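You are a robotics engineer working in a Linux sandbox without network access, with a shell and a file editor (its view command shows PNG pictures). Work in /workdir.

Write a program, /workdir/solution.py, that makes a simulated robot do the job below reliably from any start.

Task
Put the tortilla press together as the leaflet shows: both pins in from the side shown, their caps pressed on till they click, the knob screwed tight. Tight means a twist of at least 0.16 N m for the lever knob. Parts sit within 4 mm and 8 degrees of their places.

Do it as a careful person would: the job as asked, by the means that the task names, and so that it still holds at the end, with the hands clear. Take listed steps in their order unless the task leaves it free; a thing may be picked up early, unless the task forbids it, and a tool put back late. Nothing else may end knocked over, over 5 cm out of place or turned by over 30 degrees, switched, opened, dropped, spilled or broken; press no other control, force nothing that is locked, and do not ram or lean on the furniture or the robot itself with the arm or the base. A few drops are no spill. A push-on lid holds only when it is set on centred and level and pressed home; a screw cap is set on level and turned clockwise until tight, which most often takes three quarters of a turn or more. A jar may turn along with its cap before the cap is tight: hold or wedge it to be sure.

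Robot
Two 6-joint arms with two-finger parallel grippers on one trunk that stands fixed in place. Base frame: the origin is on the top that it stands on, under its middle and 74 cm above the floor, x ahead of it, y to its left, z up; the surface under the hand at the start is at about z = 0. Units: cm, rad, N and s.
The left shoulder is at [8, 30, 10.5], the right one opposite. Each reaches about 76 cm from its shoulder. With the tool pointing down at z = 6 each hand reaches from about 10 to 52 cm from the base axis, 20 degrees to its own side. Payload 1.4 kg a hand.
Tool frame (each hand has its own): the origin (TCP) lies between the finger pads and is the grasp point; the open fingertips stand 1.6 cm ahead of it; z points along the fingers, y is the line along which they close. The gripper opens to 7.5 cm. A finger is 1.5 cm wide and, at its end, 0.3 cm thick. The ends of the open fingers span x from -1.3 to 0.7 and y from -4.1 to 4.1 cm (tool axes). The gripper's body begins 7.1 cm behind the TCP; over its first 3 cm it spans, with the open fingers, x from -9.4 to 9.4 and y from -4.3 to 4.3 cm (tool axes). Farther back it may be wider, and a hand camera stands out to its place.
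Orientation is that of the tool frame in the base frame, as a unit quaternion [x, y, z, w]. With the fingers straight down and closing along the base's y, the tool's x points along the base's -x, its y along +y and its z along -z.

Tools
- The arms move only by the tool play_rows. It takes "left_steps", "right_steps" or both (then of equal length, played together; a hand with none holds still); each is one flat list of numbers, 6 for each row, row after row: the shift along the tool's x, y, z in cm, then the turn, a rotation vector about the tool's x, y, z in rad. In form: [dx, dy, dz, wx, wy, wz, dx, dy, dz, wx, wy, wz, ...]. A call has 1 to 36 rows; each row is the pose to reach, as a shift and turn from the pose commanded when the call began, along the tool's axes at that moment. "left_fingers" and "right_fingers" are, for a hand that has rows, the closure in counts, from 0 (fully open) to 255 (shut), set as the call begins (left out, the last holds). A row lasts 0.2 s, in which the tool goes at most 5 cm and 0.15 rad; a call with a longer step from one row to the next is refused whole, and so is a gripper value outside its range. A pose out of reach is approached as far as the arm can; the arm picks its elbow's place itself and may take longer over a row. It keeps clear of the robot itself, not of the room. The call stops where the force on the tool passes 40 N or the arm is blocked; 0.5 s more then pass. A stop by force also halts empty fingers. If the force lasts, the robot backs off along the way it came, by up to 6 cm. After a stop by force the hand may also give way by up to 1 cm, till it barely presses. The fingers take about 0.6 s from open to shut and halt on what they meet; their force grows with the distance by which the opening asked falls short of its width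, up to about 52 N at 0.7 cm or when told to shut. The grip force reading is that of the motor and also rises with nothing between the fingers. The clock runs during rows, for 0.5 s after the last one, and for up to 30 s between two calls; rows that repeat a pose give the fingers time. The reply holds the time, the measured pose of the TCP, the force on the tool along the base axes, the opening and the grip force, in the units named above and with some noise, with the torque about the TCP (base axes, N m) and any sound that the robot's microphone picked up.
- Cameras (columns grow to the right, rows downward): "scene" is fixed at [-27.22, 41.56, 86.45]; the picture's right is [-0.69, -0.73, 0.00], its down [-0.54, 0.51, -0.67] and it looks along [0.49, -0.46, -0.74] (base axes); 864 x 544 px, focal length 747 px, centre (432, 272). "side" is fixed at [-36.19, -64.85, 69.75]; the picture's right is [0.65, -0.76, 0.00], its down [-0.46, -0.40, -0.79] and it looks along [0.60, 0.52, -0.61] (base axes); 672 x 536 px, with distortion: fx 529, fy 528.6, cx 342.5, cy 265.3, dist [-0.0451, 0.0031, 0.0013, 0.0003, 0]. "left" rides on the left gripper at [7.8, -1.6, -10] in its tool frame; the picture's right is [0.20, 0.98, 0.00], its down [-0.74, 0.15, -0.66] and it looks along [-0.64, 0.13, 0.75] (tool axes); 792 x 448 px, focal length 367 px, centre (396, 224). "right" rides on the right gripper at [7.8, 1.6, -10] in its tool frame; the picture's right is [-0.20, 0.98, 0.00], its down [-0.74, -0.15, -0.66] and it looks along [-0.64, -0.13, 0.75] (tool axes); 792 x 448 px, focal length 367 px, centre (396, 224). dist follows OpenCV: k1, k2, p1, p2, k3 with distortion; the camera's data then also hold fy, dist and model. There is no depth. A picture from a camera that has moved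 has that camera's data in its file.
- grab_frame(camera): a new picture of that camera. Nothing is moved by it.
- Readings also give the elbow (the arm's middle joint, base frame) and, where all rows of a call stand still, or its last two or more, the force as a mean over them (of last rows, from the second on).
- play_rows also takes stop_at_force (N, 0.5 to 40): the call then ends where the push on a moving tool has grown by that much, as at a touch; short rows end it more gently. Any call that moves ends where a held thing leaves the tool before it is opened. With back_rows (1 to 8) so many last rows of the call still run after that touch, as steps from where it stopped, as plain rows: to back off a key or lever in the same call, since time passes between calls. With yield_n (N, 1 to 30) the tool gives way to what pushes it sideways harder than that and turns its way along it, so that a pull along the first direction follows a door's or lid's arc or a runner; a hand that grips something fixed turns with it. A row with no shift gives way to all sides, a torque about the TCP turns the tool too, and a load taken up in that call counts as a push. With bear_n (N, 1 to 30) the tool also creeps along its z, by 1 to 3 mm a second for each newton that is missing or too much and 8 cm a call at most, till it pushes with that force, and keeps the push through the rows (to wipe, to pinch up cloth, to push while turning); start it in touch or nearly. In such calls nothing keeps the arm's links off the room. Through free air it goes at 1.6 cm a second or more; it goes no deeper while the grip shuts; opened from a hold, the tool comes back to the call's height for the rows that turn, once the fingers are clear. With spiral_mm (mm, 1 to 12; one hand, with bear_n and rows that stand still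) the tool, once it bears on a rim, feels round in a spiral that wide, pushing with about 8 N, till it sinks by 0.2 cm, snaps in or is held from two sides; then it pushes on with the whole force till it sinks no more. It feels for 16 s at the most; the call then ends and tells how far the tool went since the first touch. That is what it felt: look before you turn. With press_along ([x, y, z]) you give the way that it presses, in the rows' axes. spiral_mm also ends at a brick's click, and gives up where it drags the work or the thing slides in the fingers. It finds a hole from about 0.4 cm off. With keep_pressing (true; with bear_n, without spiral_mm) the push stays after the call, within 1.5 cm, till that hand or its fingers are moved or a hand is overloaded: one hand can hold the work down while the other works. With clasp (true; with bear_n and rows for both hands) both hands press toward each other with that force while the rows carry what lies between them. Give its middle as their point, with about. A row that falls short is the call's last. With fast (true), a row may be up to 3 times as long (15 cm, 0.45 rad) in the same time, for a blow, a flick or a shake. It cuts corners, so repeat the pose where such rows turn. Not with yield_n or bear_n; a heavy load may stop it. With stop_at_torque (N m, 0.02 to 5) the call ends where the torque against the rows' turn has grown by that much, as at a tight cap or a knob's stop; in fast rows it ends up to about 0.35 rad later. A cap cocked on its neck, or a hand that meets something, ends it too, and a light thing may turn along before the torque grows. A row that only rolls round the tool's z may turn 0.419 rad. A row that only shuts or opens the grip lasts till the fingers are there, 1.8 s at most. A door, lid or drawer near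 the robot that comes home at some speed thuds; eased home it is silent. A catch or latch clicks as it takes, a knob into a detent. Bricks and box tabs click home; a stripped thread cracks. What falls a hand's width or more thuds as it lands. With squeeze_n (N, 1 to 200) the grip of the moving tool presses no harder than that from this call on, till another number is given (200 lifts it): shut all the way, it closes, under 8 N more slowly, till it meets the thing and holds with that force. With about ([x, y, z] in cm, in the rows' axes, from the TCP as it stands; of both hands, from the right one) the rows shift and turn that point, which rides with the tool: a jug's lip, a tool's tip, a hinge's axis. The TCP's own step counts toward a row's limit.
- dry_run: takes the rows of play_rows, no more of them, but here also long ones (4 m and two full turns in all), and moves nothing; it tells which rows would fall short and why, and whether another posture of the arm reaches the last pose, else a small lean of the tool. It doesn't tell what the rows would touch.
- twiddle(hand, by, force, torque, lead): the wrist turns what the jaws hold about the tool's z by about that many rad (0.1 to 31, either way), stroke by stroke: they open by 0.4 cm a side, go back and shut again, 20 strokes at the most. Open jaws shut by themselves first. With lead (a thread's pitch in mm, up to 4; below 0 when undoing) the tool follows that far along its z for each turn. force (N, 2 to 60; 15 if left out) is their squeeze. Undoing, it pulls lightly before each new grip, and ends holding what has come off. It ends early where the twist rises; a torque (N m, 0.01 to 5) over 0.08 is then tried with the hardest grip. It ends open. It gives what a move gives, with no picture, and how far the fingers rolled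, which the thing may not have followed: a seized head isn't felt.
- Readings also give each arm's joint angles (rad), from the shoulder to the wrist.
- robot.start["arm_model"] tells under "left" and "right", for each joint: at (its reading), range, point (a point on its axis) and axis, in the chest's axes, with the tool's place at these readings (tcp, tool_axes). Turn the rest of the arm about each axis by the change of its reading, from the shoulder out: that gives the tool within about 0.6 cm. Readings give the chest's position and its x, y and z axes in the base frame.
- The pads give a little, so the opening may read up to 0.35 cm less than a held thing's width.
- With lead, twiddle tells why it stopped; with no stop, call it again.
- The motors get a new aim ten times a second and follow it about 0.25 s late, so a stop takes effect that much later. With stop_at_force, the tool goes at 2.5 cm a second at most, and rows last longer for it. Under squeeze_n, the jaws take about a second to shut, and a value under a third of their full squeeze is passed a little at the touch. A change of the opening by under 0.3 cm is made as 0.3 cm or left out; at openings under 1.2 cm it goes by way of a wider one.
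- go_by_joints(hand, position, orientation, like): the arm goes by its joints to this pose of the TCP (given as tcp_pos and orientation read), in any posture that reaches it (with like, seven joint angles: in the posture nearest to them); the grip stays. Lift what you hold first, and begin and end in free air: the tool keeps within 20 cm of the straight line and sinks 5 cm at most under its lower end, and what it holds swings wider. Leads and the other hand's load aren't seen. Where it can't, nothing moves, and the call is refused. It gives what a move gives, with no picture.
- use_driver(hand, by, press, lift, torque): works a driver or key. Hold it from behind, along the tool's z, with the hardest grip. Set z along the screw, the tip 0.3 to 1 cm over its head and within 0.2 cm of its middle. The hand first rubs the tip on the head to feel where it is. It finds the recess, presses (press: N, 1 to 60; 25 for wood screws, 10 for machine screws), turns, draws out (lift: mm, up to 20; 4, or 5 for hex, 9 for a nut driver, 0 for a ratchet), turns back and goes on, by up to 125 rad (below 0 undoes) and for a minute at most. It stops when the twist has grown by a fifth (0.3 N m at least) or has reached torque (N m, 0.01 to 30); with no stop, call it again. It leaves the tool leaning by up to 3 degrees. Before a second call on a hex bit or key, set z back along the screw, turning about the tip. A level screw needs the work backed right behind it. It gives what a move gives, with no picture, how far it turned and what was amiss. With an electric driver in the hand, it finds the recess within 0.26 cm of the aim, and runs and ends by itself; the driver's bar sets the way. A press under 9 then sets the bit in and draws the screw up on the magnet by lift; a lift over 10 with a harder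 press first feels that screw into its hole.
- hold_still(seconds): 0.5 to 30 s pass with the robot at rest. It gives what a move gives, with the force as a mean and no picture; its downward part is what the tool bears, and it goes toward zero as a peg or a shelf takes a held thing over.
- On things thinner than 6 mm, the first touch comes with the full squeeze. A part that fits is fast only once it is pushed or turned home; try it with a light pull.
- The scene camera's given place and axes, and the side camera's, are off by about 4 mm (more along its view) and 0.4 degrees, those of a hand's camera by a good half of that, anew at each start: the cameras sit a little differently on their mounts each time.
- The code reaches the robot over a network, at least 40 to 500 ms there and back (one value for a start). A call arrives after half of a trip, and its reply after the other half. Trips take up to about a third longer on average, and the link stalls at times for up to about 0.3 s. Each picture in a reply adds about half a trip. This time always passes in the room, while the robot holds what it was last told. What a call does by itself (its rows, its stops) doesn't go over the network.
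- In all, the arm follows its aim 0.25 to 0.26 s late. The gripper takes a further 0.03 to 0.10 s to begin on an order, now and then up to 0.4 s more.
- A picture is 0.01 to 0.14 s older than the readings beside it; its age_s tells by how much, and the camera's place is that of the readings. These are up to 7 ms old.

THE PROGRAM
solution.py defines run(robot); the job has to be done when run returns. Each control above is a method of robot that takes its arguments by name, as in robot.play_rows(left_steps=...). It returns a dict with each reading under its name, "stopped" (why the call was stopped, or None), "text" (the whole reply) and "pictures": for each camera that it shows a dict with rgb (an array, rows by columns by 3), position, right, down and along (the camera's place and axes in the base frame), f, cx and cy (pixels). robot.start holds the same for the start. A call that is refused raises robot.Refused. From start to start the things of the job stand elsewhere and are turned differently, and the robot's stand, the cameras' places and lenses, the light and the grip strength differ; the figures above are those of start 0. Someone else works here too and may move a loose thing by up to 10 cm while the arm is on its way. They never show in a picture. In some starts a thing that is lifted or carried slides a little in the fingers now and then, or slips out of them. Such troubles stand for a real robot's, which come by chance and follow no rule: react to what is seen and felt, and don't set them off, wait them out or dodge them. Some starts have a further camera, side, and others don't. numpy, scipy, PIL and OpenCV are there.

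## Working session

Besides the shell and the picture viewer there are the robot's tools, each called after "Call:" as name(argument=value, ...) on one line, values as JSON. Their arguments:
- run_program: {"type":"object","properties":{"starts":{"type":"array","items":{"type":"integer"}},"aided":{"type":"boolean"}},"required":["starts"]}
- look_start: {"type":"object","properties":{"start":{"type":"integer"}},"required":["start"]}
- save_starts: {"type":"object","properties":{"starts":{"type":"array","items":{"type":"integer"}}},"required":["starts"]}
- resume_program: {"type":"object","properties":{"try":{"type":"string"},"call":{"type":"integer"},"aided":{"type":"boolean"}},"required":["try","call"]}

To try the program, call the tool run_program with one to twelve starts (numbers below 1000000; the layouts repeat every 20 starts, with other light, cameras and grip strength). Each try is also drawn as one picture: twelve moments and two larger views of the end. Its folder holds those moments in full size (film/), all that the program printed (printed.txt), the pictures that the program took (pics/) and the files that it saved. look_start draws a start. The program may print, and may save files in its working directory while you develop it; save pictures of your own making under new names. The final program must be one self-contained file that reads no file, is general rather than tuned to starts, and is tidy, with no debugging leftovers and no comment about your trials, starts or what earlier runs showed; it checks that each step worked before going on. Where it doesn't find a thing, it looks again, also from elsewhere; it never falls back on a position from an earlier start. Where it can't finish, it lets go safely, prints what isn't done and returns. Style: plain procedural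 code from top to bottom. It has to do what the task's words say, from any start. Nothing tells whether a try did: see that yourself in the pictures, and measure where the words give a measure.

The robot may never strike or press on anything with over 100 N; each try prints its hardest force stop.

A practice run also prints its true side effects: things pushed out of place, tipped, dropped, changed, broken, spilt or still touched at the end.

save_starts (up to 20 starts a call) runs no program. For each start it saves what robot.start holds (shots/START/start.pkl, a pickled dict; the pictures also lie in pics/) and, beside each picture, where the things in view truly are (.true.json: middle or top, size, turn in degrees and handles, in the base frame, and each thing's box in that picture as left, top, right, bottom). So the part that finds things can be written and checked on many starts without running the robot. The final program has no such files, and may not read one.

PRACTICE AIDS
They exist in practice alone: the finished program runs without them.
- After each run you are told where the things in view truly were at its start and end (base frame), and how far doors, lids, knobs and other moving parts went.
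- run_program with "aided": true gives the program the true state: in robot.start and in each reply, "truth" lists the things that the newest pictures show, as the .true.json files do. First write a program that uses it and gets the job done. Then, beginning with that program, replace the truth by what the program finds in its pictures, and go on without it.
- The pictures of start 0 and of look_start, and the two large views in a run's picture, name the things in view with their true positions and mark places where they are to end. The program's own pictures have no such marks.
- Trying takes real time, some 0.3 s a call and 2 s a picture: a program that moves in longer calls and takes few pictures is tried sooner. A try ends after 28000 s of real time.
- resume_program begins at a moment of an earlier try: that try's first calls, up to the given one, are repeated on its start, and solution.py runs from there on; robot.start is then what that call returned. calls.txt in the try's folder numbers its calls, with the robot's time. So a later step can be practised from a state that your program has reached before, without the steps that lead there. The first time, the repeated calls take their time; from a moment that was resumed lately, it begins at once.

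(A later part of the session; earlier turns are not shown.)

```bash
cd /workdir && cat src/f_steps.py
```

```text
# ---------------------------------------------------------------- the base

WORK_X = 28.
WORK_PLAY = np.array([2.4, 3, 3.5, 8])  # of the base: along x, from the robot's middle, from the trays' middle, in heading


def base_way(sense):
    """Poses through which the base slides, turning one way or the other, to where both hands can work on it."""
    T, middle = place('base'), usual_area('base')[0][1]
    free = (S['trays']['left'][1, 3] - S['trays']['right'][1, 3]) / 2 - TRAY_HALF[1] - 2
    start, way = np.array([T[0, 3], T[1, 3], sense * (sense * heading(T) % 360)]), []
    for t in np.linspace(0, 1, 25):
        x, y, a = start + (np.array([WORK_X, 0, 0]) - start) * [min(1, 2 * t), t, t]
        spare = np.clip(free - max(8.25, 12 * abs(np.sin(np.radians(a))) + 2.6 * abs(np.cos(np.radians(a)))), 0, 5)
        way.append(shift(x, y + min(1, 4 * t) * (np.clip(y, middle - spare, middle + spare) - y)) @ turn(z=a))
    return way


def set_out_base(slack=1.):
    """Slide the base by a hinge to between the hands, until the tall hinge is the far one, as in the leaflet."""
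    for _ in range(4):
        x, y, _ = place('base')[:3, 3]
        if (np.abs([x - WORK_X, y, y - usual_area('base')[0][1], heading(place('base'))]) < slack * WORK_PLAY + (0, 5, 3, 0)).all():
            return
        for hand in HANDS:
            lay_down(hand)
        plans = []
        for sense, hand, (k, G) in itertools.product((1, -1), HANDS, enumerate(GRIPS['base'])):
            way, turning = base_way(sense), sense * heading(place('base')) % 360
            if turning < 220 and all(can_be_at(hand, shift(z=z) @ way[0] @ G, 7.5, ('base', 'plate', 'lever')) for z in (0, 5)):
                way = list(itertools.takewhile(lambda T: all(can_be_at(hand, shift(z=z) @ T @ G, 7.5, THINGS) for z in (0, 4)), way))
                plans.append(((25 - len(way)) * 10 + turning / 10 + k, sense, hand, k, way))
        if not plans or len(min(plans)[4]) < 4:
            raise RuntimeError('the base is out of reach')
        _, _, hand, k, way = min(plans)
        G = GRIPS['base'][k]
        park(OTHER[hand])
        grasp(hand, 'base', G)
        stations = [solve_arm(hand, T @ G)[0] for T in way[1:]]
        if play({hand: rows(hand, stations + stations[-1:], 1)}):
            beyond, margin = solve_arm(hand, moved(way[-1] @ G, diff(tool_pose(hand), way[-1] @ G) * (0.8, 0.8, 0, 0, 0, 0.8)))
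            if margin > 0 and norm(beyond - stations[-1]) < 0.4:
                play({hand: rows(hand, [beyond, beyond], 1)})
        let_go(hand, spare=3)
        if not look_at_base(hand, (-0.2, 0.4 * SIDE[hand], 1)):
            find(hand, 'base')
    raise RuntimeError('the base did not come to its place')


# ---------------------------------------------------------------- the plate and the lever

SEAT = dict(plate=shift(-0.01, 0, 2.3), lever=shift(TALL[0], 0, TALL[1]) @ turn(y=-0.5))
CLEAR = dict(plate=6.5, lever=4.5)  # how high over its seat a part is brought in
KNUCKLE = dict(plate=(-10.2, 0, 1.05), lever=(0, 0, 0))
HINGE = {'plate': LOW, 'pin 1': LOW, 'cap 1': LOW, 'lever': TALL, 'pin 2': TALL, 'cap 2': TALL}


def on_axis(name, y=0.):
    """A point on the axis of a part's hinge, in the base's axes."""
    return np.array([HINGE[name][0], y, HINGE[name][1]])


def knuckle_miss(name):
    return apply(relative(name, 'base'), KNUCKLE[name]) - on_axis(name)


def watch(hand, names, near=None, side=None, distance=15):
    """Observe things with a hand's camera; given a spot and a side in the base's axes, go and look from there."""
    if near is None:
        pic = snap(hand)
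    else:
        marks = {name: landmarks(name, None, apply(place('base'), near), 8 if kind(name) == 'pin' else 4.5) for name in names}
        pic = view(hand, marks, place('base')[:3, :3] @ side, distance)
    return bool(pic) and all([observe(pic, name) for name in names])


def inspect(hand, names, near, sides, views=2):
    """Watch things from one side after the other, till enough views have shown them all."""
    good, k = 0, ARM_SLOT[OTHER[hand]] + PLAY
    S['P'][k, k] += 2 * ARM_SIGMA[PLAY] ** 2  # these views are to count more than the other hand's own
    for side in sides:
        good += watch(hand, names, near, side)
        if good == views:
            break
    if not good:
        raise RuntimeError(f'the {kind(names[-1])} and the base were not seen together')


def check_base(hand, T):
    """See from above a pose beside the base that the base is still there."""
    travel(hand, chain(hand, raised(hand, solve_arm(hand, T)[0], 10.5))[0])
    if not watch(hand, ['base']) and not look_at_base(OTHER[hand], (0, -0.6 * SIDE[hand], 1)):
        raise RuntimeError('the base had moved')


def lower_knuckle(hand, name):
    """Lower a held part till its knuckle lies between the lugs and against the wall behind them."""
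    helper, outward = OTHER[hand], np.sign(HINGE[name][0])

    def aim(x, y, z):
        return holding(name, place('base') @ shift(x * outward, y, z) @ SEAT[name])

    approach(hand, [aim(-0.4, 0, CLEAR[name]), aim(0, 0, 0)])
    watch(hand, [name])
    inspect(helper, ['base', name], on_axis(name) + (0, 0, 3), [(0.3 * outward, SIDE[helper], 1), (0, 0, 1)], 1)
    settle(hand, aim(-0.4, 0, 3), 0.2)
    inspect(helper, ['base', name], on_axis(name) + (0, 0, 1.5), [(outward, 0, 0.9), (0, 0.5 * SIDE[helper], 1)], 1)
    drift = 0
    for y in (0, 0, 0.12, -0.12, 0.24, -0.24):
        y -= drift
        settle(hand, aim(-0.4, y, 2.6), 0.08)
        creep(hand, *[joints_at(hand, aim(-0.4, y, z)) for z in (2.3, 1.9, 1.3)])
        drift = np.clip(knuckle_miss(name)[1] - y, -0.15, 0.15)
        trace('note', 'knuckle', y, knuckle_miss(name))
        watch(hand, [name])
        watch(helper, ['base', name])
        trace('note', 'knuckle', y, knuckle_miss(name))
        if knuckle_miss(name)[2] < 1.6:
            break
    else:
        raise RuntimeError(f'the {name} did not go between the lugs')
    creep(hand, *[joints_at(hand, aim(x, y, z)) for x, z in ((-0.3, 0.15), (0.6, 0.05), (0.6, -0.3))])
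    doubt('base', (0.1, 0.1, 0), (0, 0, 0.5))


def knuckle_seated(name):
    """Whether a part that was let go lies on its seat. If it isn't seen there, it is looked for close by."""
    helper, outward = OTHER[USER[name]], np.sign(HINGE[name][0])
    for doubts in (((0.25, 0.2, 0.1), (0.4, 0.5, 1.2)), (0.8, 4)):
        believe(name, 'base', SEAT[name], *doubts)
        if any(watch(helper, ['base', name], on_axis(name), (x, 0.7 * SIDE[helper], 1)) for x in (0.2 * outward, -0.5)):
            trace('note', 'seated', knuckle_miss(name))
            return knuckle_miss(name)[0] * outward > -0.2 and knuckle_miss(name)[2] < 0.5
    lose(name, 'is not on the base')


def fit_hinged(name):
    if parent(name) == 'base' and knuckle_seated(name):
        return
    pick_up(name, [[place('base') @ shift(z=z) @ SEAT[name] for z in (0, CLEAR[name])]])
    lower_knuckle(USER[name], name)
    let_go(USER[name], 'base')
    if not knuckle_seated(name):
        raise RuntimeError(f'the {name} is not in line with its hinge')


# ---------------------------------------------------------------- the pins

PIN_HOME = PIN_TIP - HEAD  # how far a pin's tip is past the first lug's face when its head touches that
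FEELING = np.array([(0, 0)] + [(r * np.cos(a), r * np.sin(a)) for r, n in ((1, 6), (2, 10))
                               for a in np.arange(n) * 2 * np.pi / n + np.pi / 2])


def pin_seat(name, depth=PIN_HOME, off=(0, 0)):
    """A pin's pose on the base with its tip so deep in the hinge."""
    return shift(*on_axis(name, depth - LUG_OUT - PIN_TIP) + (off[0], 0, off[1])) @ turn(z=90)


def pin_tip(name):
    """Where a pin's tip is from the mouth of its bore, in the base's axes."""
    return apply(relative(name, 'base'), (PIN_TIP, 0, 0)) - on_axis(name, -LUG_OUT)


def rolled(seats):
    return [[place('base') @ T @ turn(x=roll) for T in seats] for roll in ROLLS]


def best_roll(name, seats):
    """The turn of a held round part about its axis that leaves the arm's joints most room at some seats."""
    room = [min(0.45, *(solve_arm(parent(name), holding(name, T))[1] for T in poses)) for poses in rolled(seats)]
    return turn(x=ROLLS[np.argmax(np.array(room) - np.abs(ROLLS) / 200)])


def ease_grip(name):
    """Let a pin that binds line itself up in its bore, and grip it anew. Gives how far it is off the axis."""
    relax('right')
    set_fingers('right', WIDTH['pin'] + 0.6)
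    set_fingers('right', 0)
    head = relative(name, 'base')
    straightened = frame(head[:3, 3], rotm(np.cross(head[:3, 0], (0, 1, 0)) * (1, 0, 0)) @ head[:3, :3])
    believe(name, 'right', inv(tool_pose('right')) @ place('base') @ straightened, (0.1, 0.03, 0.1), (0.5, 1, 0.5))
    return pin_tip(name)[::2]


def fit_pin(name):
    """Line a pin up with its bore, feel for the mouth, and slide the pin as far in as the fingers allow."""
    seats = [pin_seat(name, -2), pin_seat(name, 5.5)]
    if parent(name) == 'base':
        return
    pick_up(name, rolled(seats))
    roll = best_roll(name, seats)

    def aim(depth, off=(0, 0)):
        return holding(name, place('base') @ pin_seat(name, depth, off) @ roll)

    check_base('right', aim(-2))
    approach('right', [aim(-2), aim(5.5), aim(5.5, (0, 4))])
    watch('right', ['base'])
    settle('right', aim(-1), 0.2)
    inward = -np.sign(HINGE[name][0])
    inspect('left', ['base', name], on_axis(name, -LUG_OUT), [(inward, 0.2, 0.7), (0, 0.5, 1), (-inward, 0.5, 1)])
    for off in 0.14 * FEELING:
        settle('right', aim(-0.4, off), 0.08)
        creep('right', *[joints_at('right', aim(depth, off)) for depth in (0.15, 0.9)])
        trace('note', 'feel', np.array(off), pin_tip(name))
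        if pin_tip(name)[1] > 0.5 and watch('left', ['base']) and pin_tip(name)[1] > 0.5:
            break
    else:
        raise RuntimeError('the pin did not find its bore')
    off, wiggles = pin_tip(name)[::2], 0
    while pin_tip(name)[1] < 4.85:
        depth = pin_tip(name)[1]
        T = aim(min(depth + 1.4, 5.6), off + 0.25 * FEELING[wiggles])
        creep('right', joints_at('right', T))
        seen = watch('left', ['base'])
        trace('note', 'push', wiggles, pin_tip(name), np.degrees(diff(aim(0), tool_pose('right'))[3:]))
        wiggles = wiggles + 1 if pin_tip(name)[1] < depth + 0.4 else 0
        if wiggles > 8 or not seen:
            raise RuntimeError('the pin stuck in its hinge')
        if norm(pin_tip(name)[::2]) > 0.7:
            raise RuntimeError('the pin went past its hinge')
        if wiggles == 1 and depth > 2:
            off = ease_grip(name)
    let_go('right', 'base', 1.4)
    believe(name, 'base', pin_seat(name, pin_tip(name)[1]), (0.3, 0.03, 0.03), 0.3)
    if not any(watch('right', ['base', name], on_axis(name, -LUG_OUT - 2), (x, -0.4, 1)) for x in (0, -0.7, 0.7)):
        lose(name, 'is not in its hinge')


BACKING = [shift(-HEAD - 0.15) @ turn(y=-tilt) @ gripping((0, 0, 0), yaw, pad=1.6)
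           for tilt in (50, 40) for yaw in (-90, 90, -70, 70, -110, 110)]


def push_pin_home(name):
    """Push on a pin's head with the tips of the shut right fingers, and stay there."""
    def room(B):
        poses = [place('base') @ pin_seat(name, depth) @ B for depth in (3, PIN_HOME)]
        to_left = between(body_balls('right', solve_arm('right', poses[1])[0], 0), claimed('left')).min()
        return min(to_left, 4) * all(can_be_at('right', T, 0, THINGS, 0.25) for T in poses)

    def aim(depth):
        return place('base') @ pin_seat(name, depth) @ backing

    backing, depth = max(BACKING, key=room), pin_tip(name)[1]
    if room(backing) < 2:
        raise RuntimeError("the pin's head is out of reach")
    approach('right', [shift(z=1.5) @ aim(depth - 2), aim(PIN_HOME)], 0)
    settle('right', aim(depth - 0.6), 0.2)
    creep('right', pushing('right', aim(PIN_HOME), aim(PIN_HOME)[:3, 3], 1.5 * place('base')[:3, 1]))
    short = diff(tool_pose('right'), aim(PIN_HOME))[:3] @ place('base')[:3, 1]
    trace('note', 'home', diff(aim(PIN_HOME), tool_pose('right')))
    believe(name, 'base', pin_seat(name, PIN_HOME - max(0, short)), (0.2, 0.03, 0.03), 0.3)
    if short > 0.7:
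        raise RuntimeError('the pin did not go home')


# ---------------------------------------------------------------- the caps

CAP_HOME = PIN_HOME - 2 * LUG_OUT


def cap_seat(name, depth, off=(0, 0)):
    """A cap's pose on the base with the pin's tip so deep in it."""
    return shift(*on_axis(name, PIN_HOME - LUG_OUT + CAP_HALF - depth) + (off[0], 0, off[1])) @ turn(z=-90)


def cap_mouth(name):
    """Where a cap's mouth is from its pin's tip: sideways, how deep on it, and upward."""
    return (apply(relative(name, 'base'), (CAP_HALF, 0, 0)) - on_axis(name, PIN_HOME - LUG_OUT)) * (1, -1, 1)


def slide_cap_on(name, aim):
    """Feel for the pin's tip with a cap's bore; a cap that hangs back or skids has missed it. Gives the offset that worked."""
    for off in 0.16 * FEELING + (0, 0.08):
        settle('left', aim(-0.4, off), 0.08)
        for depths in ((0.15, 0.55), (0.95,), (1.5,)):
            creep('left', *[joints_at('left', aim(depth, off)) for depth in depths])
            mouth = cap_mouth(name)
            trace('note', 'cap', off, depths[-1], mouth)
            if mouth[1] < depths[-1] - 0.7 or norm(mouth[::2] - off) > 0.4:
                break
        else:
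            return off
        glide('left', aim(-0.7, mouth[::2]), 0.5)
        if not watch('left', ['base', name]):
            break
    raise RuntimeError('the cap did not find its pin')


def press_cap(name, aim, off):
    """Press a cap and its pin together between the hands, in ever harder pushes, till the cap clicks."""
    def press(depth, forces):
        along, point = place('base')[:3, 1], place(name)[:3, 3]
        return play({hand: [as_read(hand, pushing(hand, T, point, -SIDE[hand] * force * along)) for force in forces]
                     for hand, T in (('left', aim(min(depth, CAP_HOME), off)), ('right', backing))})

    backing = tool_pose('right')
    pressing = press(cap_mouth(name)[1], (2, 3, 4, 5, 6))
    for peak in range(9, 25, 3):
        if pressing and not S['clicked'] and norm(diff(backing, tool_pose('right'))[:3]) < 1:
            rising = np.linspace(6, peak, 6)
            pressing = press(cap_mouth(name)[1], [*rising, peak, *rising[::-1]])
            trace('note', 'press', peak, cap_mouth(name), diff(backing, tool_pose('right'))[:3])
    if pressing:
        press(CAP_HOME if S['clicked'] else 0.8, (4, 2, 0))
    doubt('base', (0.15, 0.3, 0), (0, 0, 1))


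def fit_cap(name):
    """Line a cap up with its pin, push the pin home, and put the cap on while the right hand backs the pin."""
    pin, seats = name.replace('cap', 'pin'), [cap_seat(name, -2), cap_seat(name, CAP_HOME)]
    if parent(name) == 'base':
        return
    pick_up(name, rolled(seats))
    roll = best_roll(name, seats)

    def aim(depth, off=(0, 0)):
        return holding(name, place('base') @ cap_seat(name, depth, off) @ roll)

    check_base('left', aim(-2))
    approach('left', [aim(-2), aim(CAP_HOME)])
    watch('left', [name, 'base'])
    settle('left', aim(-0.6), 0.2)
    watch('left', ['base', name])
    inward = -np.sign(HINGE[name][0])
    inspect('right', ['base', name], on_axis(name, LUG_OUT + 1), [(inward, -0.3, 0.7), (0, -0.5, 1), (-inward, -0.5, 1)])
    push_pin_home(pin)
    S['clicked'] = False
    press_cap(name, aim, slide_cap_on(name, aim))
    withdraw('right')
    if not S['clicked']:
        raise RuntimeError('the cap did not click')
    let_go('left', 'base', 1.4)
    believe(pin, 'base', pin_seat(pin), 0.03, 0.3)
    believe(name, 'base', cap_seat(name, CAP_HOME), 0.03, 0.3)
    inspect('left', ['base'], on_axis(name), [(0, 0.4, 1), (-0.6, 0.4, 1)], 1)


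# ---------------------------------------------------------------- the knob

THREAD, PITCH = 0.75, 0.125  # the knob's way along the thread, in all and for a turn
TWIST = 0.3                  # N m beyond what free turning takes; 0.16 are asked for, and the reading is rough


def knob_seat(height, off=(0, 0)):
    return place('lever') @ shift(STUD + off[0], off[1], BOSS_TOP + height)


def knob_miss():
    return relative('knob', 'lever')[:3, 3] - (STUD, 0, BOSS_TOP)


def knob_grip(height, a):
    """The right tool's pose on the knob, at a heading."""
    return knob_seat(height) @ turn(z=a) @ GRIPS['knob'][0]


def look_at_knob():
    inspect('left', ['base', 'lever', 'knob'], apply(SEAT['lever'], (STUD, 0, 2)), [(-0.5, 1, 0.5), (1, 0.5, 0.5), (0.3, 1, 0.6)])


def steady_press(hold):
    """Hold the press by the far cap with the left hand."""
    approach('left', [shift(z=4) @ place('base') @ hold, place('base') @ hold], wide('cap'))
    watch('left', ['base'])
    settle('left', place('base') @ hold, 0.2)
    set_fingers('left', WIDTH['cap'] + 0.5)
    set_fingers('left', WIDTH['cap'] - 0.35)


def stroke_headings(left=None):
    """The knob's headings, clockwise, through which the right hand can turn it in one stroke, clear of the left arm's balls."""
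    def possible(a):
        return all(can_be_at('right', knob_grip(z, a), wide('knob'), THINGS, 0.04) for z in (0, 2.5)) \
            and (left is None or between(swing([a]), left).min() > 1.9)

    run = max((list(run) for good, run in itertools.groupby(np.arange(210, -70, -7.5), possible) if good), key=len, default=[])
    if len(run) < 8:
        raise RuntimeError('there is no room to turn the knob')
    return run[max(1, (len(run) - 20) // 2):-1][:20]


def swing(headings):
    return body_balls('right', [solve_arm('right', knob_grip(0, a))[0] for a in headings], wide('knob')).reshape(-1, 4)


def plan_screwing():
    """The left hand's hold on the far cap that leaves the right hand most room, and the headings of a stroke."""
    right, options = swing(stroke_headings()), []
    for lean, roll in itertools.product((25, 15, 35, 45), ROLLS):
        hold = relative('cap 2', 'base') @ turn(x=roll) @ gripping((-0.15, 0, 0), 0, 0, lean, 1)
        poses = [shift(z=z) @ place('base') @ hold for z in (0, 4)]
        if all(can_be_at('left', T, wide('cap'), THINGS) for T in poses):
            left = body_balls('left', [solve_arm('left', T)[0] for T in poses], wide('cap')).reshape(-1, 4)
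            options.append((min(3, between(left, right).min()), hold, left))
    if not options:
        raise RuntimeError('the press cannot be held')
    _, hold, left = max(options, key=lambda option: option[0])
    trace('note', 'steady', _)
    return hold, stroke_headings(left)


def start_knob(headings):
    """Feel the stud's top with the knob's rim, then dab the knob down until it sinks below that."""
    pick_up('knob', [[knob_seat(0) @ turn(z=a)] for a in range(0, 360, 30)])
    facing = headings[0] + 180 - heading(inv(relative('knob', 'right')))

    def aim(height, off=(0, 0)):
        return holding('knob', knob_seat(height, off) @ turn(z=facing))

    def dab(off, height):
        settle('right', aim(height + 0.4, off), 0.08)
        creep('right', *[joints_at('right', aim(height - depth, off)) for depth in (0.05, 0.48)])
        trace('note', 'dab', np.array(off), knob_miss(), S['reply']['right_contact_force'])

    approach('right', [aim(2.5), aim(0)])
    watch('right', ['knob', 'base', 'lever'])
    settle('right', aim(1.9), 0.2)
    look_at_knob()
    dab((0.75, 0), STUD_TOP - BOSS_TOP)
    top = knob_miss()[2]
    if abs(top - STUD_TOP + BOSS_TOP) < 0.35:
        for off in 0.14 * FEELING:
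            dab(off, top)
            before = knob_miss()[2]
            if before < top - 0.17:
                return
            watch('left', ['base', 'lever'])
            trace('truth', 'knob')
            top += knob_miss()[2] - before
    raise RuntimeError('the knob did not find its stud')


def shut_on_knob(squeeze):
    set_fingers('right', 0, squeeze_n=squeeze)
    if gap('right') < 1:
        lose('knob', 'came off its stud')


def take_knob(a):
    """Come down on the knob where it sits on its stud, and grip it lightly."""
    T = knob_grip(max(0, knob_miss()[2]), a)
    approach('right', [knob_grip(3.3, a), T], wide('knob'))
    if not settle('right', T, 0.2):
        raise RuntimeError('the fingers met something at the knob')
    shut_on_knob(15)


def shift_grip(headings, squeeze):
    """Open the fingers, swing them back round the knob to the first heading, and shut them."""
    set_fingers('right', WIDTH['knob'] + 1.8)
    now = headings[0] - 70 + wrap(heading(tool_pose('right')) - heading(knob_grip(0, headings[0] - 70)))
    stations = [solve_arm('right', knob_grip(knob_miss()[2], a))[0] for a in np.linspace(now, headings[0], 11)[1:]]
    play({'right': rows('right', stations + stations[-1:])})
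    shut_on_knob(squeeze)


def screw_knob(headings, G):
    """Turn the knob stroke by stroke in a light grip; where it resists, twist it on slowly in a hard one until it is tight."""
    free = [0.1]
    for _ in range(int(1.6 * 360 * THREAD / PITCH / (headings[0] - headings[-1]))):
        bearing = (inv(knob_seat(0)) @ tool_pose('right') @ inv(G))[2, 3] - 0.15
        stroke = [solve_arm('right', knob_seat(bearing) @ turn(z=a + 180 - heading(G)) @ G) for a in headings[1:]]
        stations = [q for q, _ in itertools.takewhile(lambda posture: posture[1] > 0, stroke)] or [true_joints('right')]
        went_on, G = play({'right': rows('right', stations)}, stop_at_torque=0.15), GRIPS['knob'][0]
        height = max(0, knob_miss()[2] - PITCH * (headings[0] - headings[-1]) / 360)
        believe('knob', 'lever', shift(STUD, 0, BOSS_TOP + height), (0.05, 0.05, 0.3), 1)
        trace('note', 'stroke', bearing, height, S['reply']['right_torque'][2])
        if went_on and S['reply']['right_torque'][2] < np.median(free) + 0.1:
            free.append(S['reply']['right_torque'][2])
        else:
            shift_grip(headings, 200)
            for a in headings[0] - np.arange(2, 40, 2):
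                play({'right': rows('right', [joints_at('right', knob_grip(height, a))])})
                trace('note', 'twist', a, S['reply']['right_torque'][2])
                if S['reply']['right_torque'][2] > np.median(free) + TWIST:
                    return
        shift_grip(headings, 15)
    raise RuntimeError('the knob did not get tight')


def expect_lever_straight():
    T = relative('lever', 'base')
    believe('lever', 'base', shift(T[0, 3], 0, T[2, 3]) @ turn(y=-np.degrees(T[2, 0])), (0.05, 0.2, 0.05), (0.3, 0.3, 1))


def centre_lever():
    """Lead the lever by the gripped knob to the middle of its sideways play."""
    expect_lever_straight()
    miss = diff(tool_pose('right') @ inv(GRIPS['knob'][0]), knob_seat(0))[:3] * (1, 1, 0)
    settle('right', moved(tool_pose('right'), np.r_[miss, 0, 0, miss @ place('base')[:3, 1] / STUD]), 0.15)


def fit_knob():
    hold, headings = plan_screwing()
    if parent('knob') == 'lever':
        look_at_knob()
        take_knob(headings[0])
    else:
        start_knob(headings)
    steady_press(hold)
    G = inv(relative('knob', 'right'))
    believe('knob', 'lever', shift(STUD, 0, BOSS_TOP + np.clip(knob_miss()[2], 0, THREAD)), 0.05, 1)
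    expect_lever_straight()
    screw_knob(headings, G)
    relax('right')
    centre_lever()
    set_fingers('left', wide('cap'))
    withdraw('left')
    leave_knob()
    if knob_miss()[2] > 0.35:
        raise RuntimeError('the knob is not down on the lever')


def leave_knob():
    relax('right')
    set_fingers('right', wide('knob'))
    S['right']['ahead'] = []
    glide('right', shift(z=3) @ tool_pose('right'))
    look_at_knob()
    trace('note', 'knob', knob_miss(), relative('knob', 'base')[:3, 3])


def straighten_lever():
    """See that the lever lies along the middle of the press."""
    for _ in range(3):
        if abs(relative('knob', 'base')[1, 3]) < 0.22:
            return
        take_knob(stroke_headings()[0])
        centre_lever()
        leave_knob()
    raise RuntimeError('the lever lies askew')
```

```bash
cd /workdir && cat src/z_run.py build.py dev/wrapper.py
```

```text
# ---------------------------------------------------------------- the job

STEPS = [('find the base', survey), ('set the base out', set_out_base), ('fit the plate', fit_hinged, 'plate'),
         ('fit the first pin', fit_pin, 'pin 1'), ('fit the first cap', fit_cap, 'cap 1'), ('fit the lever', fit_hinged, 'lever'),
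         ('fit the second pin', fit_pin, 'pin 2'), ('fit the second cap', fit_cap, 'cap 2'), ('fit the knob', fit_knob),
         ('straighten the lever', straighten_lever)]


def draw_back():
    """Stop pushing, let go of the press and draw back from it."""
    relax(*HANDS)
    for hand in HANDS:
        if held_by(hand) == 'base':
            let_go(hand)
        if S[hand]['ahead'] and not held_by(hand) and gap(hand) > 0.5:
            set_fingers(hand, min(7.5, gap(hand) + 2))
        withdraw(hand)


def regroup(slack):
    """After trouble: draw back, see where the base is, and set it right if it is too far off."""
    draw_back()
    if 'plate' in (*S['things'], *S['lost']):
        hand = 'right' if held_by('left') else 'left'
        if not held_by(OTHER[hand]):
            park(OTHER[hand])
        if not look_at_base(hand, (0, 0.6 * SIDE[hand], 1)):
            find(hand, 'base')
        set_out_base(slack)


def attempt(words, step, *arguments):
    try:
        step(*arguments)
    except (RuntimeError, S['robot'].Refused) as trouble:
        print(f'Trouble ({words}): {trouble}')
        trace('note', 'TROUBLE', trouble)
        return False
    return True


def work_through(steps):
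    """Do the steps in their order, each in up to six attempts, and end with the hands empty and clear."""
    for k, step in enumerate(steps):
        trace('stage', step[0])
        for slack in (1.25, 1.25, 1.25, 0.6, 0.6, 9):
            if attempt(*step):
                break
            attempt('draw back', regroup, slack)
        else:
            print('Not done:', ', '.join(words for words, *_ in steps[k:]))
            break
    else:
        print('The press is put together.')
    for hand in HANDS:
        attempt('let go', lay_down, hand)
        attempt('take the hands clear', park, hand)


def run(robot):
    begin(robot)
    work_through(STEPS)
"""python3 build.py [final] : joins src/*.py into dev/main.py; 'final' writes the clean solution.py, else the dev wrapper"""
import glob, sys, re, ast
src = ''.join(open(f).read() for f in sorted(glob.glob('/workdir/src/*.py'))).rstrip()+'\n'
open('/workdir/dev/main.py','w').write(src + '\n\ndef trace(*a):\n    pass\n')
if 'final' in sys.argv:
    lines = src.split('\n'); drop = set()
    for n in ast.walk(ast.parse(src)):
        if isinstance(n, ast.Expr) and isinstance(n.value, ast.Call) and getattr(n.value.func, 'id', '') == 'trace': drop |= set(range(n.lineno-1, n.end_lineno))
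    out = '\n'.join(l for i, l in enumerate(lines) if i not in drop); ast.parse(out)
    open('/workdir/solution.py','w').write(out)
elif 'dev' in sys.argv:
    open('/workdir/solution.py','w').write("import sys; sys.path.insert(0, '/workdir/dev')\nimport wrapper\ndef run(robot): wrapper.run(robot, %s)\n" % ', '.join(sys.argv[2:]))
"""Development harness: logging, overlays, checkpoints."""
import glob, os, pickle, time, types, traceback, importlib.util, shutil
import numpy as np, cv2
import main as M
from main import *
np.set_printoptions(precision=2, suppress=True, linewidth=220, floatmode='fixed')
NAMES = {'base':'press base','plate':'upper press plate','lever':'press lever','pin':'hinge pin','cap':'pin cap','knob':'lever knob'}
CENTRE = {'base':(.1,0,3.9),'plate':(-1.475,0,1.65),'lever':(-11.3,0,.52),'pin':(3.34,0,0),'cap':(0,0,0),'knob':(0,0,1.9)}
W = dict(calls=0, truth=[], m=[], pic=0, log=None, stop=None, last=None)
class Done(Exception): pass
def fmt(a):
    if isinstance(a, np.ndarray): return '['+' '.join('%.2f'%v for v in a.ravel())+']'
    return '%.2f'%a if isinstance(a, (float, np.floating)) else str(a)
def say(*a):
    if W['log'] is None: W['log'] = open('log.txt', 'w')
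    print('%d %.0fs' % (W['calls'], S.get('reply', {}).get('time', 0)), *map(fmt, a), file=W['log'], flush=True)
def err(name):
    c = apply(place(name), CENTRE[kind(name)]); ts = [t for t in W['truth'] if t['name']==NAMES[kind(name)]]
    if not ts: return ''
    t = min(ts, key=lambda t: norm(c-t['centre']))
    return 'err'+fmt(c-t['centre']) + (' yaw %.1f' % wrap(heading(place(name))-t['yaw']-90) if kind(name) in ('base','plate','lever') else '')
def overlay(pic, name, T, colour):
    if W['last'] is not pic: W['last'] = pic; W['im'] = cv2.resize(pic['rgb'][..., ::-1], None, fx=2, fy=2, interpolation=cv2.INTER_CUBIC)
    e = edges_in_view(pic, MODELS[kind(name)], T, in_the_way(pic, name))
    for u, v in (project(pic, apply(T, e[:, :3]))+.5)*2-.5: cv2.circle(W['im'], (int(round(u)), int(round(v))), 1, colour, -1)
    os.makedirs('ov', exist_ok=True); cv2.imwrite('ov/%03d.jpg' % W['pic'], W['im'])
def trace(what, *a):
    if what == 'match': W['m'].append(a)
    elif what == 'observe':
        pic, name, score, how = a; m = W['m'][-1 if how else 0]
        d = diff(m[2], m[3])
        say(' obs p%d'%W['pic'], pic['camera'][0], name, '/'.join('%.2f'%x[4] for x in W['m']), {True:'LOOSE',False:''}.get(how, how), '' if score and name in S['things'] else 'UNSEEN', 'sur %.0f'%m[5], 'd %.2f %.1f'%(norm(d[:3]), np.degrees(norm(d[3:]))), 'r %.0f'%norm(apply(m[3], MIDDLE[kind(name)])), err(name) if name in S['things'] else '')
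        overlay(pic, name, m[3], (0,255,0) if score and name in S['things'] else (0,0,255)); W['m'] = []
    elif what == 'play':
        part, options, r = a
        extra = [l for l in r['text'].split('\n') if not l.startswith(('left_','right_','time','chest','stops so far')) and 'joints allow' not in l]
        if extra or r['stopped']: say('  play', list(part), options, extra)
    elif what == 'settle': say('  settle', a[0][0], a[1][:3], 'ang %.1f' % np.degrees(norm(a[1][3:]))) if W.get('verbose') else None
    elif what == 'fingers': say(' fingers', a[0], a[1], a[2][:3], np.degrees(a[2][3:]))
    elif what == 'grasp': say(' grasp', a[0], a[1], a[2][:3], np.degrees(a[2][3:]), 'gap', gap(a[0]), S['reply'][a[0]+'_finger_force'])
    elif what == 'truth': say(' truth', [(t['centre'], t['yaw']) for t in W['truth'] if t['name']==NAMES[a[0]]])
    elif what == 'stage':
        A = W.get('all', {}); b = A.get(NAMES['base'])
        if b: say('REL', *[x for w in ('plate', 'lever', 'knob') if NAMES[w] in A for x in (w, apply(turn(z=-b['yaw']-90), np.array(A[NAMES[w]]['centre'])-b['centre']), int(A[NAMES[w]]['yaw']-b['yaw']))], 'base', b['centre'], b['yaw']+90)
        say('STAGE', a[0], 'wall %.0f cpu %.0f' % (time.time()-W['t0'], time.process_time()))
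        pickle.dump(dict(S={k: (v if k!='reply' else {x: y for x, y in v.items() if x!='pictures'}) for k, v in S.items() if k not in ('robot','album')}, stage=a[0], calls=W['calls']), open('ck_%03d.pkl' % W['calls'], 'wb'))
        if a[0] == W['stop']: raise Done
    else: say(*a)
def proxy(robot):
    p = types.SimpleNamespace(start=robot.start, Refused=robot.Refused)
    def wrap_(n):
        def f(**k):
            if n == 'grab_frame' and k['camera'] in HANDS and W.get('states', True):
                os.makedirs('st', exist_ok=True); pickle.dump({k_: (v if k_!='reply' else {x: y for x, y in v.items() if x!='pictures'}) for k_, v in S.items() if k_ not in ('robot','album')}, open('st/%03d.pkl' % (W['pic']+1), 'wb'))
            for h in HANDS:
                nm = S.get('things') and held_by(h)
                if nm in W.get('drops', ()) and list(k) == [h+'_steps'] and len(k[h+'_steps']) >= 60 and W['rng'].random() < (0.6 if len(k[h+'_steps']) == 120 else 1):
                    W['drops'].remove(nm); j = int(W['rng'].integers(2, len(k[h+'_steps'])//6))
                    robot.play_rows(**{h+'_steps': k[h+'_steps'][:6*j]}); robot.play_rows(**{h+'_steps': [0.]*12}, **fingers(h, WIDTH[kind(nm)]+1.5))
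                    r = robot.play_rows(**{h+'_steps': [0.]*18, h+'_fingers': 255}); W['calls'] += 3; say('DROP', nm, j, r[h+'_tcp_pos']); return dict(r, stopped='dropped')
            W['calls'] += 1; r = getattr(robot, n)(**k)
            if n == 'grab_frame': W['pic'] += 1
            if r.get('truth'): W['truth'] = r['truth']; W.setdefault('all', {}).update({t['name']: t for t in r['truth']})
            if n not in ('grab_frame', 'play_rows'): trace('play', {n: 0}, k, r)
            return r
        return f
    for n in ('play_rows','grab_frame','hold_still','twiddle','dry_run','go_by_joints'): setattr(p, n, wrap_(n))
    return p
def run(robot, stop=None, resume=None, script=None, verbose=False, drops=(), share=1):
    W.update(drops=[d for d in drops if np.random.default_rng().random() < share], rng=np.random.default_rng(), stop=stop, t0=time.time(), verbose=verbose); M.trace = stage_trace; p = proxy(robot)
    try:
        if resume:
            c = pickle.load(open('/workdir/runs/'+resume, 'rb')); S.clear(); S.update(c['S'], robot=p, album=[]); S.setdefault('lost', {}); S.setdefault('taken', set()); W['calls'] = c['calls']
            if stop or not script: M.work_through(M.STEPS[[s[0] for s in M.STEPS].index(c['stage']):])
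        else: M.run(p)
        if not script: stage_trace('stage', 'end')
    except Done: pass
    except Exception: say(traceback.format_exc()); print('CRASH', traceback.format_exc()[-600:]); return
    if script:
        try: exec(open('/workdir/dev/'+script).read(), dict(vars(M), say=say, W=W))
        except Exception: say(traceback.format_exc()); print('CRASH', traceback.format_exc()[-600:])
def stage_trace(what, *a):
    if what == 'stage': M.take_in(S['robot'].hold_still(seconds=0.5))
    trace(what, *a)
```

```bash
cd /workdir && for d in runs/020_*; do echo == $d; grep TROUBLE $d/log.txt; grep REL $d/log.txt | tail -1; grep -E 'STAGE end' $d/log.txt; grep -B6 'STAGE fit the .* cap' $d/log.txt | grep 'obs.* pin'; done
```

```text
== runs/020_start122
67 149s TROUBLE the plate and the base were not seen together
556 1452s REL plate [-1.60 -0.13 0.10] 0 lever [-1.20 0.08 3.20] 0 knob [-12.00 -0.01 5.50] 220 base [28.5, -1.1, 3.9] -1.00
556 1452s STAGE end wall 2528 cpu 194
191 465s  obs p58 r pin 1 0.46/0.46   sur 0 d 0.08 0.1 r 17 err[-0.17 -0.01 0.06]
343 864s  obs p97 r pin 2 0.52/0.53   sur 0 d 0.08 0.0 r 18 err[0.08 -0.10 -0.04]
== runs/020_start123
516 1221s REL plate [-1.50 0.10 0.10] -1 lever [-1.10 0.00 3.20] 0 knob [-11.90 0.00 5.50] -58 base [27.2, -0.1, 3.9] 0.00
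516 1221s STAGE end wall 2332 cpu 180
132 286s  obs p46 r pin 1 0.46/0.47   sur 0 d 0.09 0.1 r 17 err[0.14 -0.23 0.04]
294 671s  obs p86 r pin 2 0.48/0.47   sur 0 d 0.04 0.1 r 17 err[0.20 -0.36 -0.06]
== runs/020_start127
500 1146s REL plate [-1.50 0.05 0.10] 0 lever [-1.10 0.04 3.20] 1 knob [-12.01 -0.18 5.50] 220 base [29.2, 1.9, 3.9] 2.00
500 1146s STAGE end wall 2075 cpu 171
130 275s  obs p46 r pin 1 0.43/0.46   sur 1 d 0.05 0.1 r 18 err[-0.56 -0.37 0.04]
285 629s  obs p86 r pin 2 0.54/0.54   sur 0 d 0.04 0.0 r 18 err[-0.49 -0.48 -0.06]
== runs/020_start128
264 662s TROUBLE the fingers met something at the pin
544 1417s REL plate [-1.50 -0.05 0.10] 0 lever [-1.20 -0.06 3.20] 1 knob [-12.02 -0.28 5.50] 150 base [26.9, -2.8, 3.9] 2.00
544 1417s STAGE end wall 2498 cpu 173
145 356s  obs p47 r pin 1 0.46/0.47   sur 1 d 0.12 0.2 r 16 err[0.21 -0.06 0.07]
315 793s  obs p87 r pin 2 0.48/0.48   sur 0 d 0.08 0.1 r 17 err[0.29 -1.08 -0.10]
== runs/020_start135
537 1350s REL plate [-1.50 0.05 0.10] -1 lever [-1.20 0.04 3.20] 0 knob [-12.01 0.02 5.50] 35 base [27.8, 4.9, 3.9] 2.00
537 1350s STAGE end wall 2376 cpu 176
159 365s  obs p50 r pin 1 0.54/0.54   sur 0 d 0.11 0.1 r 16 err[0.33 -0.23 0.06]
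311 747s  obs p87 r pin 2 0.45/0.48   sur 1 d 0.18 0.1 r 17 err[0.34 -0.56 -0.09]
== runs/020_start136
504 1142s REL plate [-1.50 0.03 0.10] 0 lever [-1.10 -0.08 3.20] 0 knob [-12.00 -0.09 5.50] 137 base [30.0, 0.4, 3.9] 1.00
504 1142s STAGE end wall 2081 cpu 164
157 330s  obs p50 r pin 1 0.51/0.51   sur 1 d 0.13 0.1 r 17 err[-0.83 -0.77 0.09]
301 643s  obs p88 r pin 2 0.52/0.53   sur 0 d 0.06 0.0 r 18 err[-0.69 -1.23 -0.09]
== runs/020_start138
241 516s TROUBLE the lever was not where it had been seen
575 1295s REL plate [-1.50 -0.07 0.10] 0 lever [-1.00 0.02 3.20] 0 knob [-11.90 0.01 5.50] 239 base [28.5, 1.4, 3.9] 1.00
575 1295s STAGE end wall 2380 cpu 179
162 340s  obs p50 r pin 1 0.51/0.51   sur 0 d 0.02 0.1 r 16 err[0.19 0.17 0.02]
356 759s  obs p96 r pin 2 0.53/0.54   sur 0 d 0.02 0.1 r 18 err[0.12 0.42 -0.05]
== runs/020_start19
67 142s TROUBLE the plate slipped out of the left hand
540 1382s REL plate [-1.50 0.05 0.10] 0 lever [-1.10 0.06 3.20] 0 knob [-11.91 0.08 5.50] -76 base [28.1, -2.5, 3.9] -2.00
540 1382s STAGE end wall 2466 cpu 227
173 425s  obs p63 r pin 1 0.49/0.50   sur 2 d 0.22 0.2 r 16 err[0.71 0.24 0.17]
320 791s  obs p100 r pin 2 0.47/0.47   sur 1 d 0.18 0.1 r 16 err[0.60 -0.28 -0.12]
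```

```bash
cd /workdir && grep -B22 -A22 TROUBLE runs/020_start122/log.txt | cut -c1-200; echo; grep -B14 -A16 TROUBLE runs/020_start128/log.txt | cut -c1-260
```

```text
28 64s  obs p18 r knob 0.52/0.51/0.23/0.52 new  sur 2 d 0.39 1.8 r 19 err[-0.18 -0.25 0.03]
29 64s  obs p19 s base 0.53   sur 3 d 1.23 0.2 r 104 err[0.01 0.16 0.04] yaw 0.1
29 64s  obs p19 s plate 0.61   sur 4 d 1.39 0.1 r 101 err[-0.41 0.08 0.04] yaw 0.4
29 64s  obs p19 s lever 0.61   sur 4 d 1.36 0.2 r 122 err[-0.55 0.00 -0.09] yaw 0.1
30 69s REL plate [19.68 24.36 -1.90] -62 lever [3.53 -26.75 -2.00] -12 knob [-13.73 -41.82 -1.60] 123 base [24.9, 1.1, 3.9] 14.00
30 69s STAGE set the base out wall 138 cpu 29
33 75s  obs p20 l base 0.66/0.66   sur 9 d 0.54 0.8 r 25 err[-0.03 0.17 0.03] yaw 0.3
35 79s  obs p21 l base 0.70/0.70   sur 4 d 0.09 0.2 r 24 err[-0.08 0.17 0.03] yaw 0.4
39 88s  grasp left base [-0.02 -0.02 -0.08] [0.17 -0.03 -0.22] gap 5.29 54.00
47 106s  fingers left 0.63 [0.24 -0.21 -0.38] [0.37 0.22 0.03]
47 106s  obs p22 l base 0.65/0.65   sur 2 d 0.39 0.6 r 27 err[-0.11 0.32 0.02] yaw 0.5
48 109s REL plate [10.40 28.69 -1.90] -47 lever [8.04 -24.86 -2.00] 3 knob [-4.73 -43.89 -1.60] 138 base [27.2, 1.0, 3.9] -1.00
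48 109s STAGE fit the plate wall 201 cpu 34
51 114s  obs p23 l plate 0.78/0.78   sur 3 d 0.29 0.4 r 21 err[-0.54 0.04 -0.01] yaw 0.7
53 117s  obs p24 l plate 0.74/0.74   sur 1 d 0.01 0.1 r 18 err[-0.52 0.05 -0.01] yaw 0.7
57 126s  grasp left plate [-0.06 0.03 -0.01] [-0.09 0.08 -0.08] gap 1.18 53.90
59 128s  obs p25 l plate 0.75/0.75   sur 1 d 0.13 0.2 r 16 err[-0.73 0.15 0.00] yaw 0.7
62 136s  obs p26 l plate 0.32/0.68 LOOSE  sur 1 d 0.36 0.4 r 16 err[-0.32 -0.03 0.18] yaw 0.5
65 144s  obs p27 r base 0.15/0.24  UNSEEN sur 9 d 0.84 0.8 r 28 err[-4.83 5.41 0.03] yaw 2.5
65 144s  obs p27 r plate 0.61/0.61   sur 2 d 0.44 0.8 r 24 err[-0.35 0.23 -0.06] yaw 0.5
67 149s  obs p28 r base 0.17/0.27  UNSEEN sur 7 d 0.62 0.9 r 29 err[-4.81 5.42 0.03] yaw 2.5
67 149s  obs p28 r plate 0.61/0.61   sur 0 d 0.06 0.2 r 26 err[-0.32 0.25 -0.05] yaw 0.4
67 149s TROUBLE the plate and the base were not seen together
73 162s  fingers right 0.61 [-0.14 -0.36 0.21] [-0.13 -0.22 0.20]
73 162s  obs p29 r base 0.12/0.13  UNSEEN sur 4 d 0.28 0.6 r 29 err[-4.80 5.43 0.03] yaw 2.5
75 170s  fingers right 0.59 [-0.14 -0.37 0.22] [-0.14 -0.24 0.20]
75 170s  obs p30 r base 0.15/0.64/0.35/0.45/0.64 new  sur 2 d 0.24 0.8 r 27 err[0.14 0.06 -0.00] yaw 0.1
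86 199s  obs p31 l base 0.69/0.69   sur 2 d 0.22 0.5 r 25 err[0.07 0.05 0.00] yaw 0.1
88 203s  obs p32 l base 0.68/0.68   sur 2 d 0.08 0.1 r 24 err[0.02 0.05 0.00] yaw 0.1
92 212s  grasp left base [0.18 -0.06 0.28] [0.14 0.18 0.06] gap 5.29 53.50
100 230s  fingers left 0.60 [0.24 -0.21 -0.38] [0.37 0.23 0.04]
100 230s  obs p33 l base 0.65/0.66   sur 1 d 0.18 0.3 r 28 err[0.06 0.29 0.01] yaw 0.6
103 237s  obs p34 l plate 0.76/0.76   sur 6 d 0.46 0.7 r 20 err[-0.35 -0.00 0.01] yaw -0.0
105 240s  obs p35 l plate 0.74/0.74   sur 3 d 0.10 0.2 r 17 err[-0.38 -0.06 0.00] yaw -0.1
109 250s  grasp left plate [-0.09 -0.13 0.12] [0.02 -0.15 0.29] gap 1.18 54.10
111 252s  obs p36 l plate 0.76/0.76   sur 1 d 0.15 0.3 r 16 err[-0.47 -0.10 -0.06] yaw 0.0
114 260s  obs p37 l plate 0.72/0.72   sur 1 d 0.01 0.1 r 16 err[-0.04 -0.02 0.04] yaw 0.0
117 268s  obs p38 r base 0.65/0.65   sur 3 d 0.31 0.3 r 30 err[0.02 0.03 0.02] yaw 0.4
117 268s  obs p38 r plate 0.60/0.61   sur 3 d 0.13 0.5 r 29 err[0.02 0.05 -0.02] yaw -0.2
120 277s  obs p39 r base 0.62/0.63   sur 1 d 0.14 0.2 r 33 err[-0.03 -0.01 0.02] yaw 0.4
120 277s  obs p39 r plate 0.60/0.60   sur 1 d 0.11 0.1 r 32 err[0.14 0.11 -0.16] yaw -0.1
127 305s knuckle 0 [0.42 0.01 1.35]
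128 305s  obs p40 l plate 0.69/0.70   sur 1 d 0.01 0.1 r 16 err[0.02 -0.04 -0.13] yaw 0.2
129 305s  obs p41 r base 0.61/0.61   sur 0 d 0.02 0.1 r 33 err[-0.02 -0.03 0.02] yaw 0.4
129 305s  obs p41 r plate 0.57/0.58   sur 1 d 0.07 0.0 r 32 err[0.07 -0.00 -0.15] yaw 0.2

236 596s knuckle 0 [-0.39 0.06 1.31]
237 596s  obs p67 r lever 0.40/0.41  UNSEEN sur 3 d 0.06 0.2 r 14 err[0.21 -0.41 0.40] yaw -1.9
238 596s  obs p68 l base 0.53/0.53   sur 1 d 0.05 0.2 r 31 err[0.07 -0.62 0.02] yaw -1.8
238 596s  obs p68 l lever 0.55/0.55   sur 4 d 0.14 0.3 r 27 err[0.30 -0.39 0.32] yaw -2.1
238 596s knuckle 0 [-0.26 0.05 1.26]
246 619s  obs p69 l base 0.47/0.47   sur 2 d 0.30 0.5 r 28 err[0.08 -0.71 0.02] yaw -1.7
246 619s  obs p69 l lever 0.42/0.42   sur 9 d 0.34 1.4 r 25 err[0.11 -0.78 -0.12] yaw -2.5
246 619s seated [-0.18 -0.09 -0.25]
247 622s REL plate [-1.50 -0.05 0.10] 0 lever [-1.10 -0.06 3.20] 1 knob [-3.32 -40.71 -1.60] 6 base [26.9, -2.8, 3.9] 2.00
247 622s STAGE fit the second pin wall 1120 cpu 99
253 635s  fingers right 0.61 [0.05 -0.26 0.06] [0.02 0.18 -0.12]
253 635s  obs p72 r pin 2 0.51/0.51/0.51 new  sur 2 d 0.34 0.7 r 20 err[-1.10 -1.61 -0.06]
256 642s  obs p73 r pin 2 0.70/0.70   sur 2 d 0.15 1.2 r 20 err[-1.11 -1.56 -0.07]
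258 645s  obs p74 r pin 2 0.66/0.67   sur 6 d 0.16 0.5 r 17 err[-1.11 -1.47 -0.07]
264 662s TROUBLE the fingers met something at the pin
269 672s  fingers left 0.55 [-0.16 -0.19 0.16] [0.29 -0.15 0.10]
269 672s  obs p75 l base 0.54/0.54   sur 2 d 0.20 0.1 r 29 err[0.10 -0.70 0.03] yaw -1.8
272 681s  obs p76 r pin 2 0.70/0.69   sur 1 d 0.17 0.3 r 20 err[-1.15 -1.51 -0.08]
274 684s  obs p77 r pin 2 0.68/0.68   sur 0 d 0.04 0.1 r 18 err[-1.15 -1.50 -0.08]
281 703s  grasp right pin 2 [-0.06 0.07 -0.06] [0.19 0.15 -0.23] gap 1.64 49.90
283 705s  obs p78 r pin 2 0.68/0.68   sur 2 d 0.16 0.7 r 16 err[-1.18 -1.57 -0.06]
285 710s  obs p79 r base 0.54/0.54   sur 1 d 0.23 0.2 r 29 err[0.17 -0.70 0.03] yaw -1.7
287 713s  obs p80 r base 0.59/0.60   sur 3 d 0.11 0.2 r 27 err[0.21 -0.69 0.03] yaw -1.7
292 727s  obs p81 l base 0.53/0.54   sur 0 d 0.04 0.1 r 23 err[0.21 -0.70 0.03] yaw -1.7
292 727s  obs p81 l pin 2 0.39/0.39   sur 1 d 0.19 0.5 r 27 err[-0.05 -1.12 0.15]
295 739s  obs p82 l base 0.56/0.56   sur 2 d 0.20 0.4 r 28 err[0.23 -0.69 0.03] yaw -1.6
295 739s  obs p82 l pin 2 0.47/0.49   sur 2 d 0.20 0.3 r 29 err[0.10 -1.06 0.05]
301 761s feel [0.00 0.00] [-0.10 1.00 0.13]
302 761s  obs p83 l base 0.56/0.56   sur 0 d 0.03 0.1 r 28 err[0.23 -0.69 0.03] yaw -1.7
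304 767s  obs p84 l base 0.55/0.55   sur 0 d 0.02 0.0 r 28 err[0.23 -0.69 0.03] yaw -1.7
304 767s push 0 [-0.08 2.43 0.19] [-0.08 -0.25 0.45]
```

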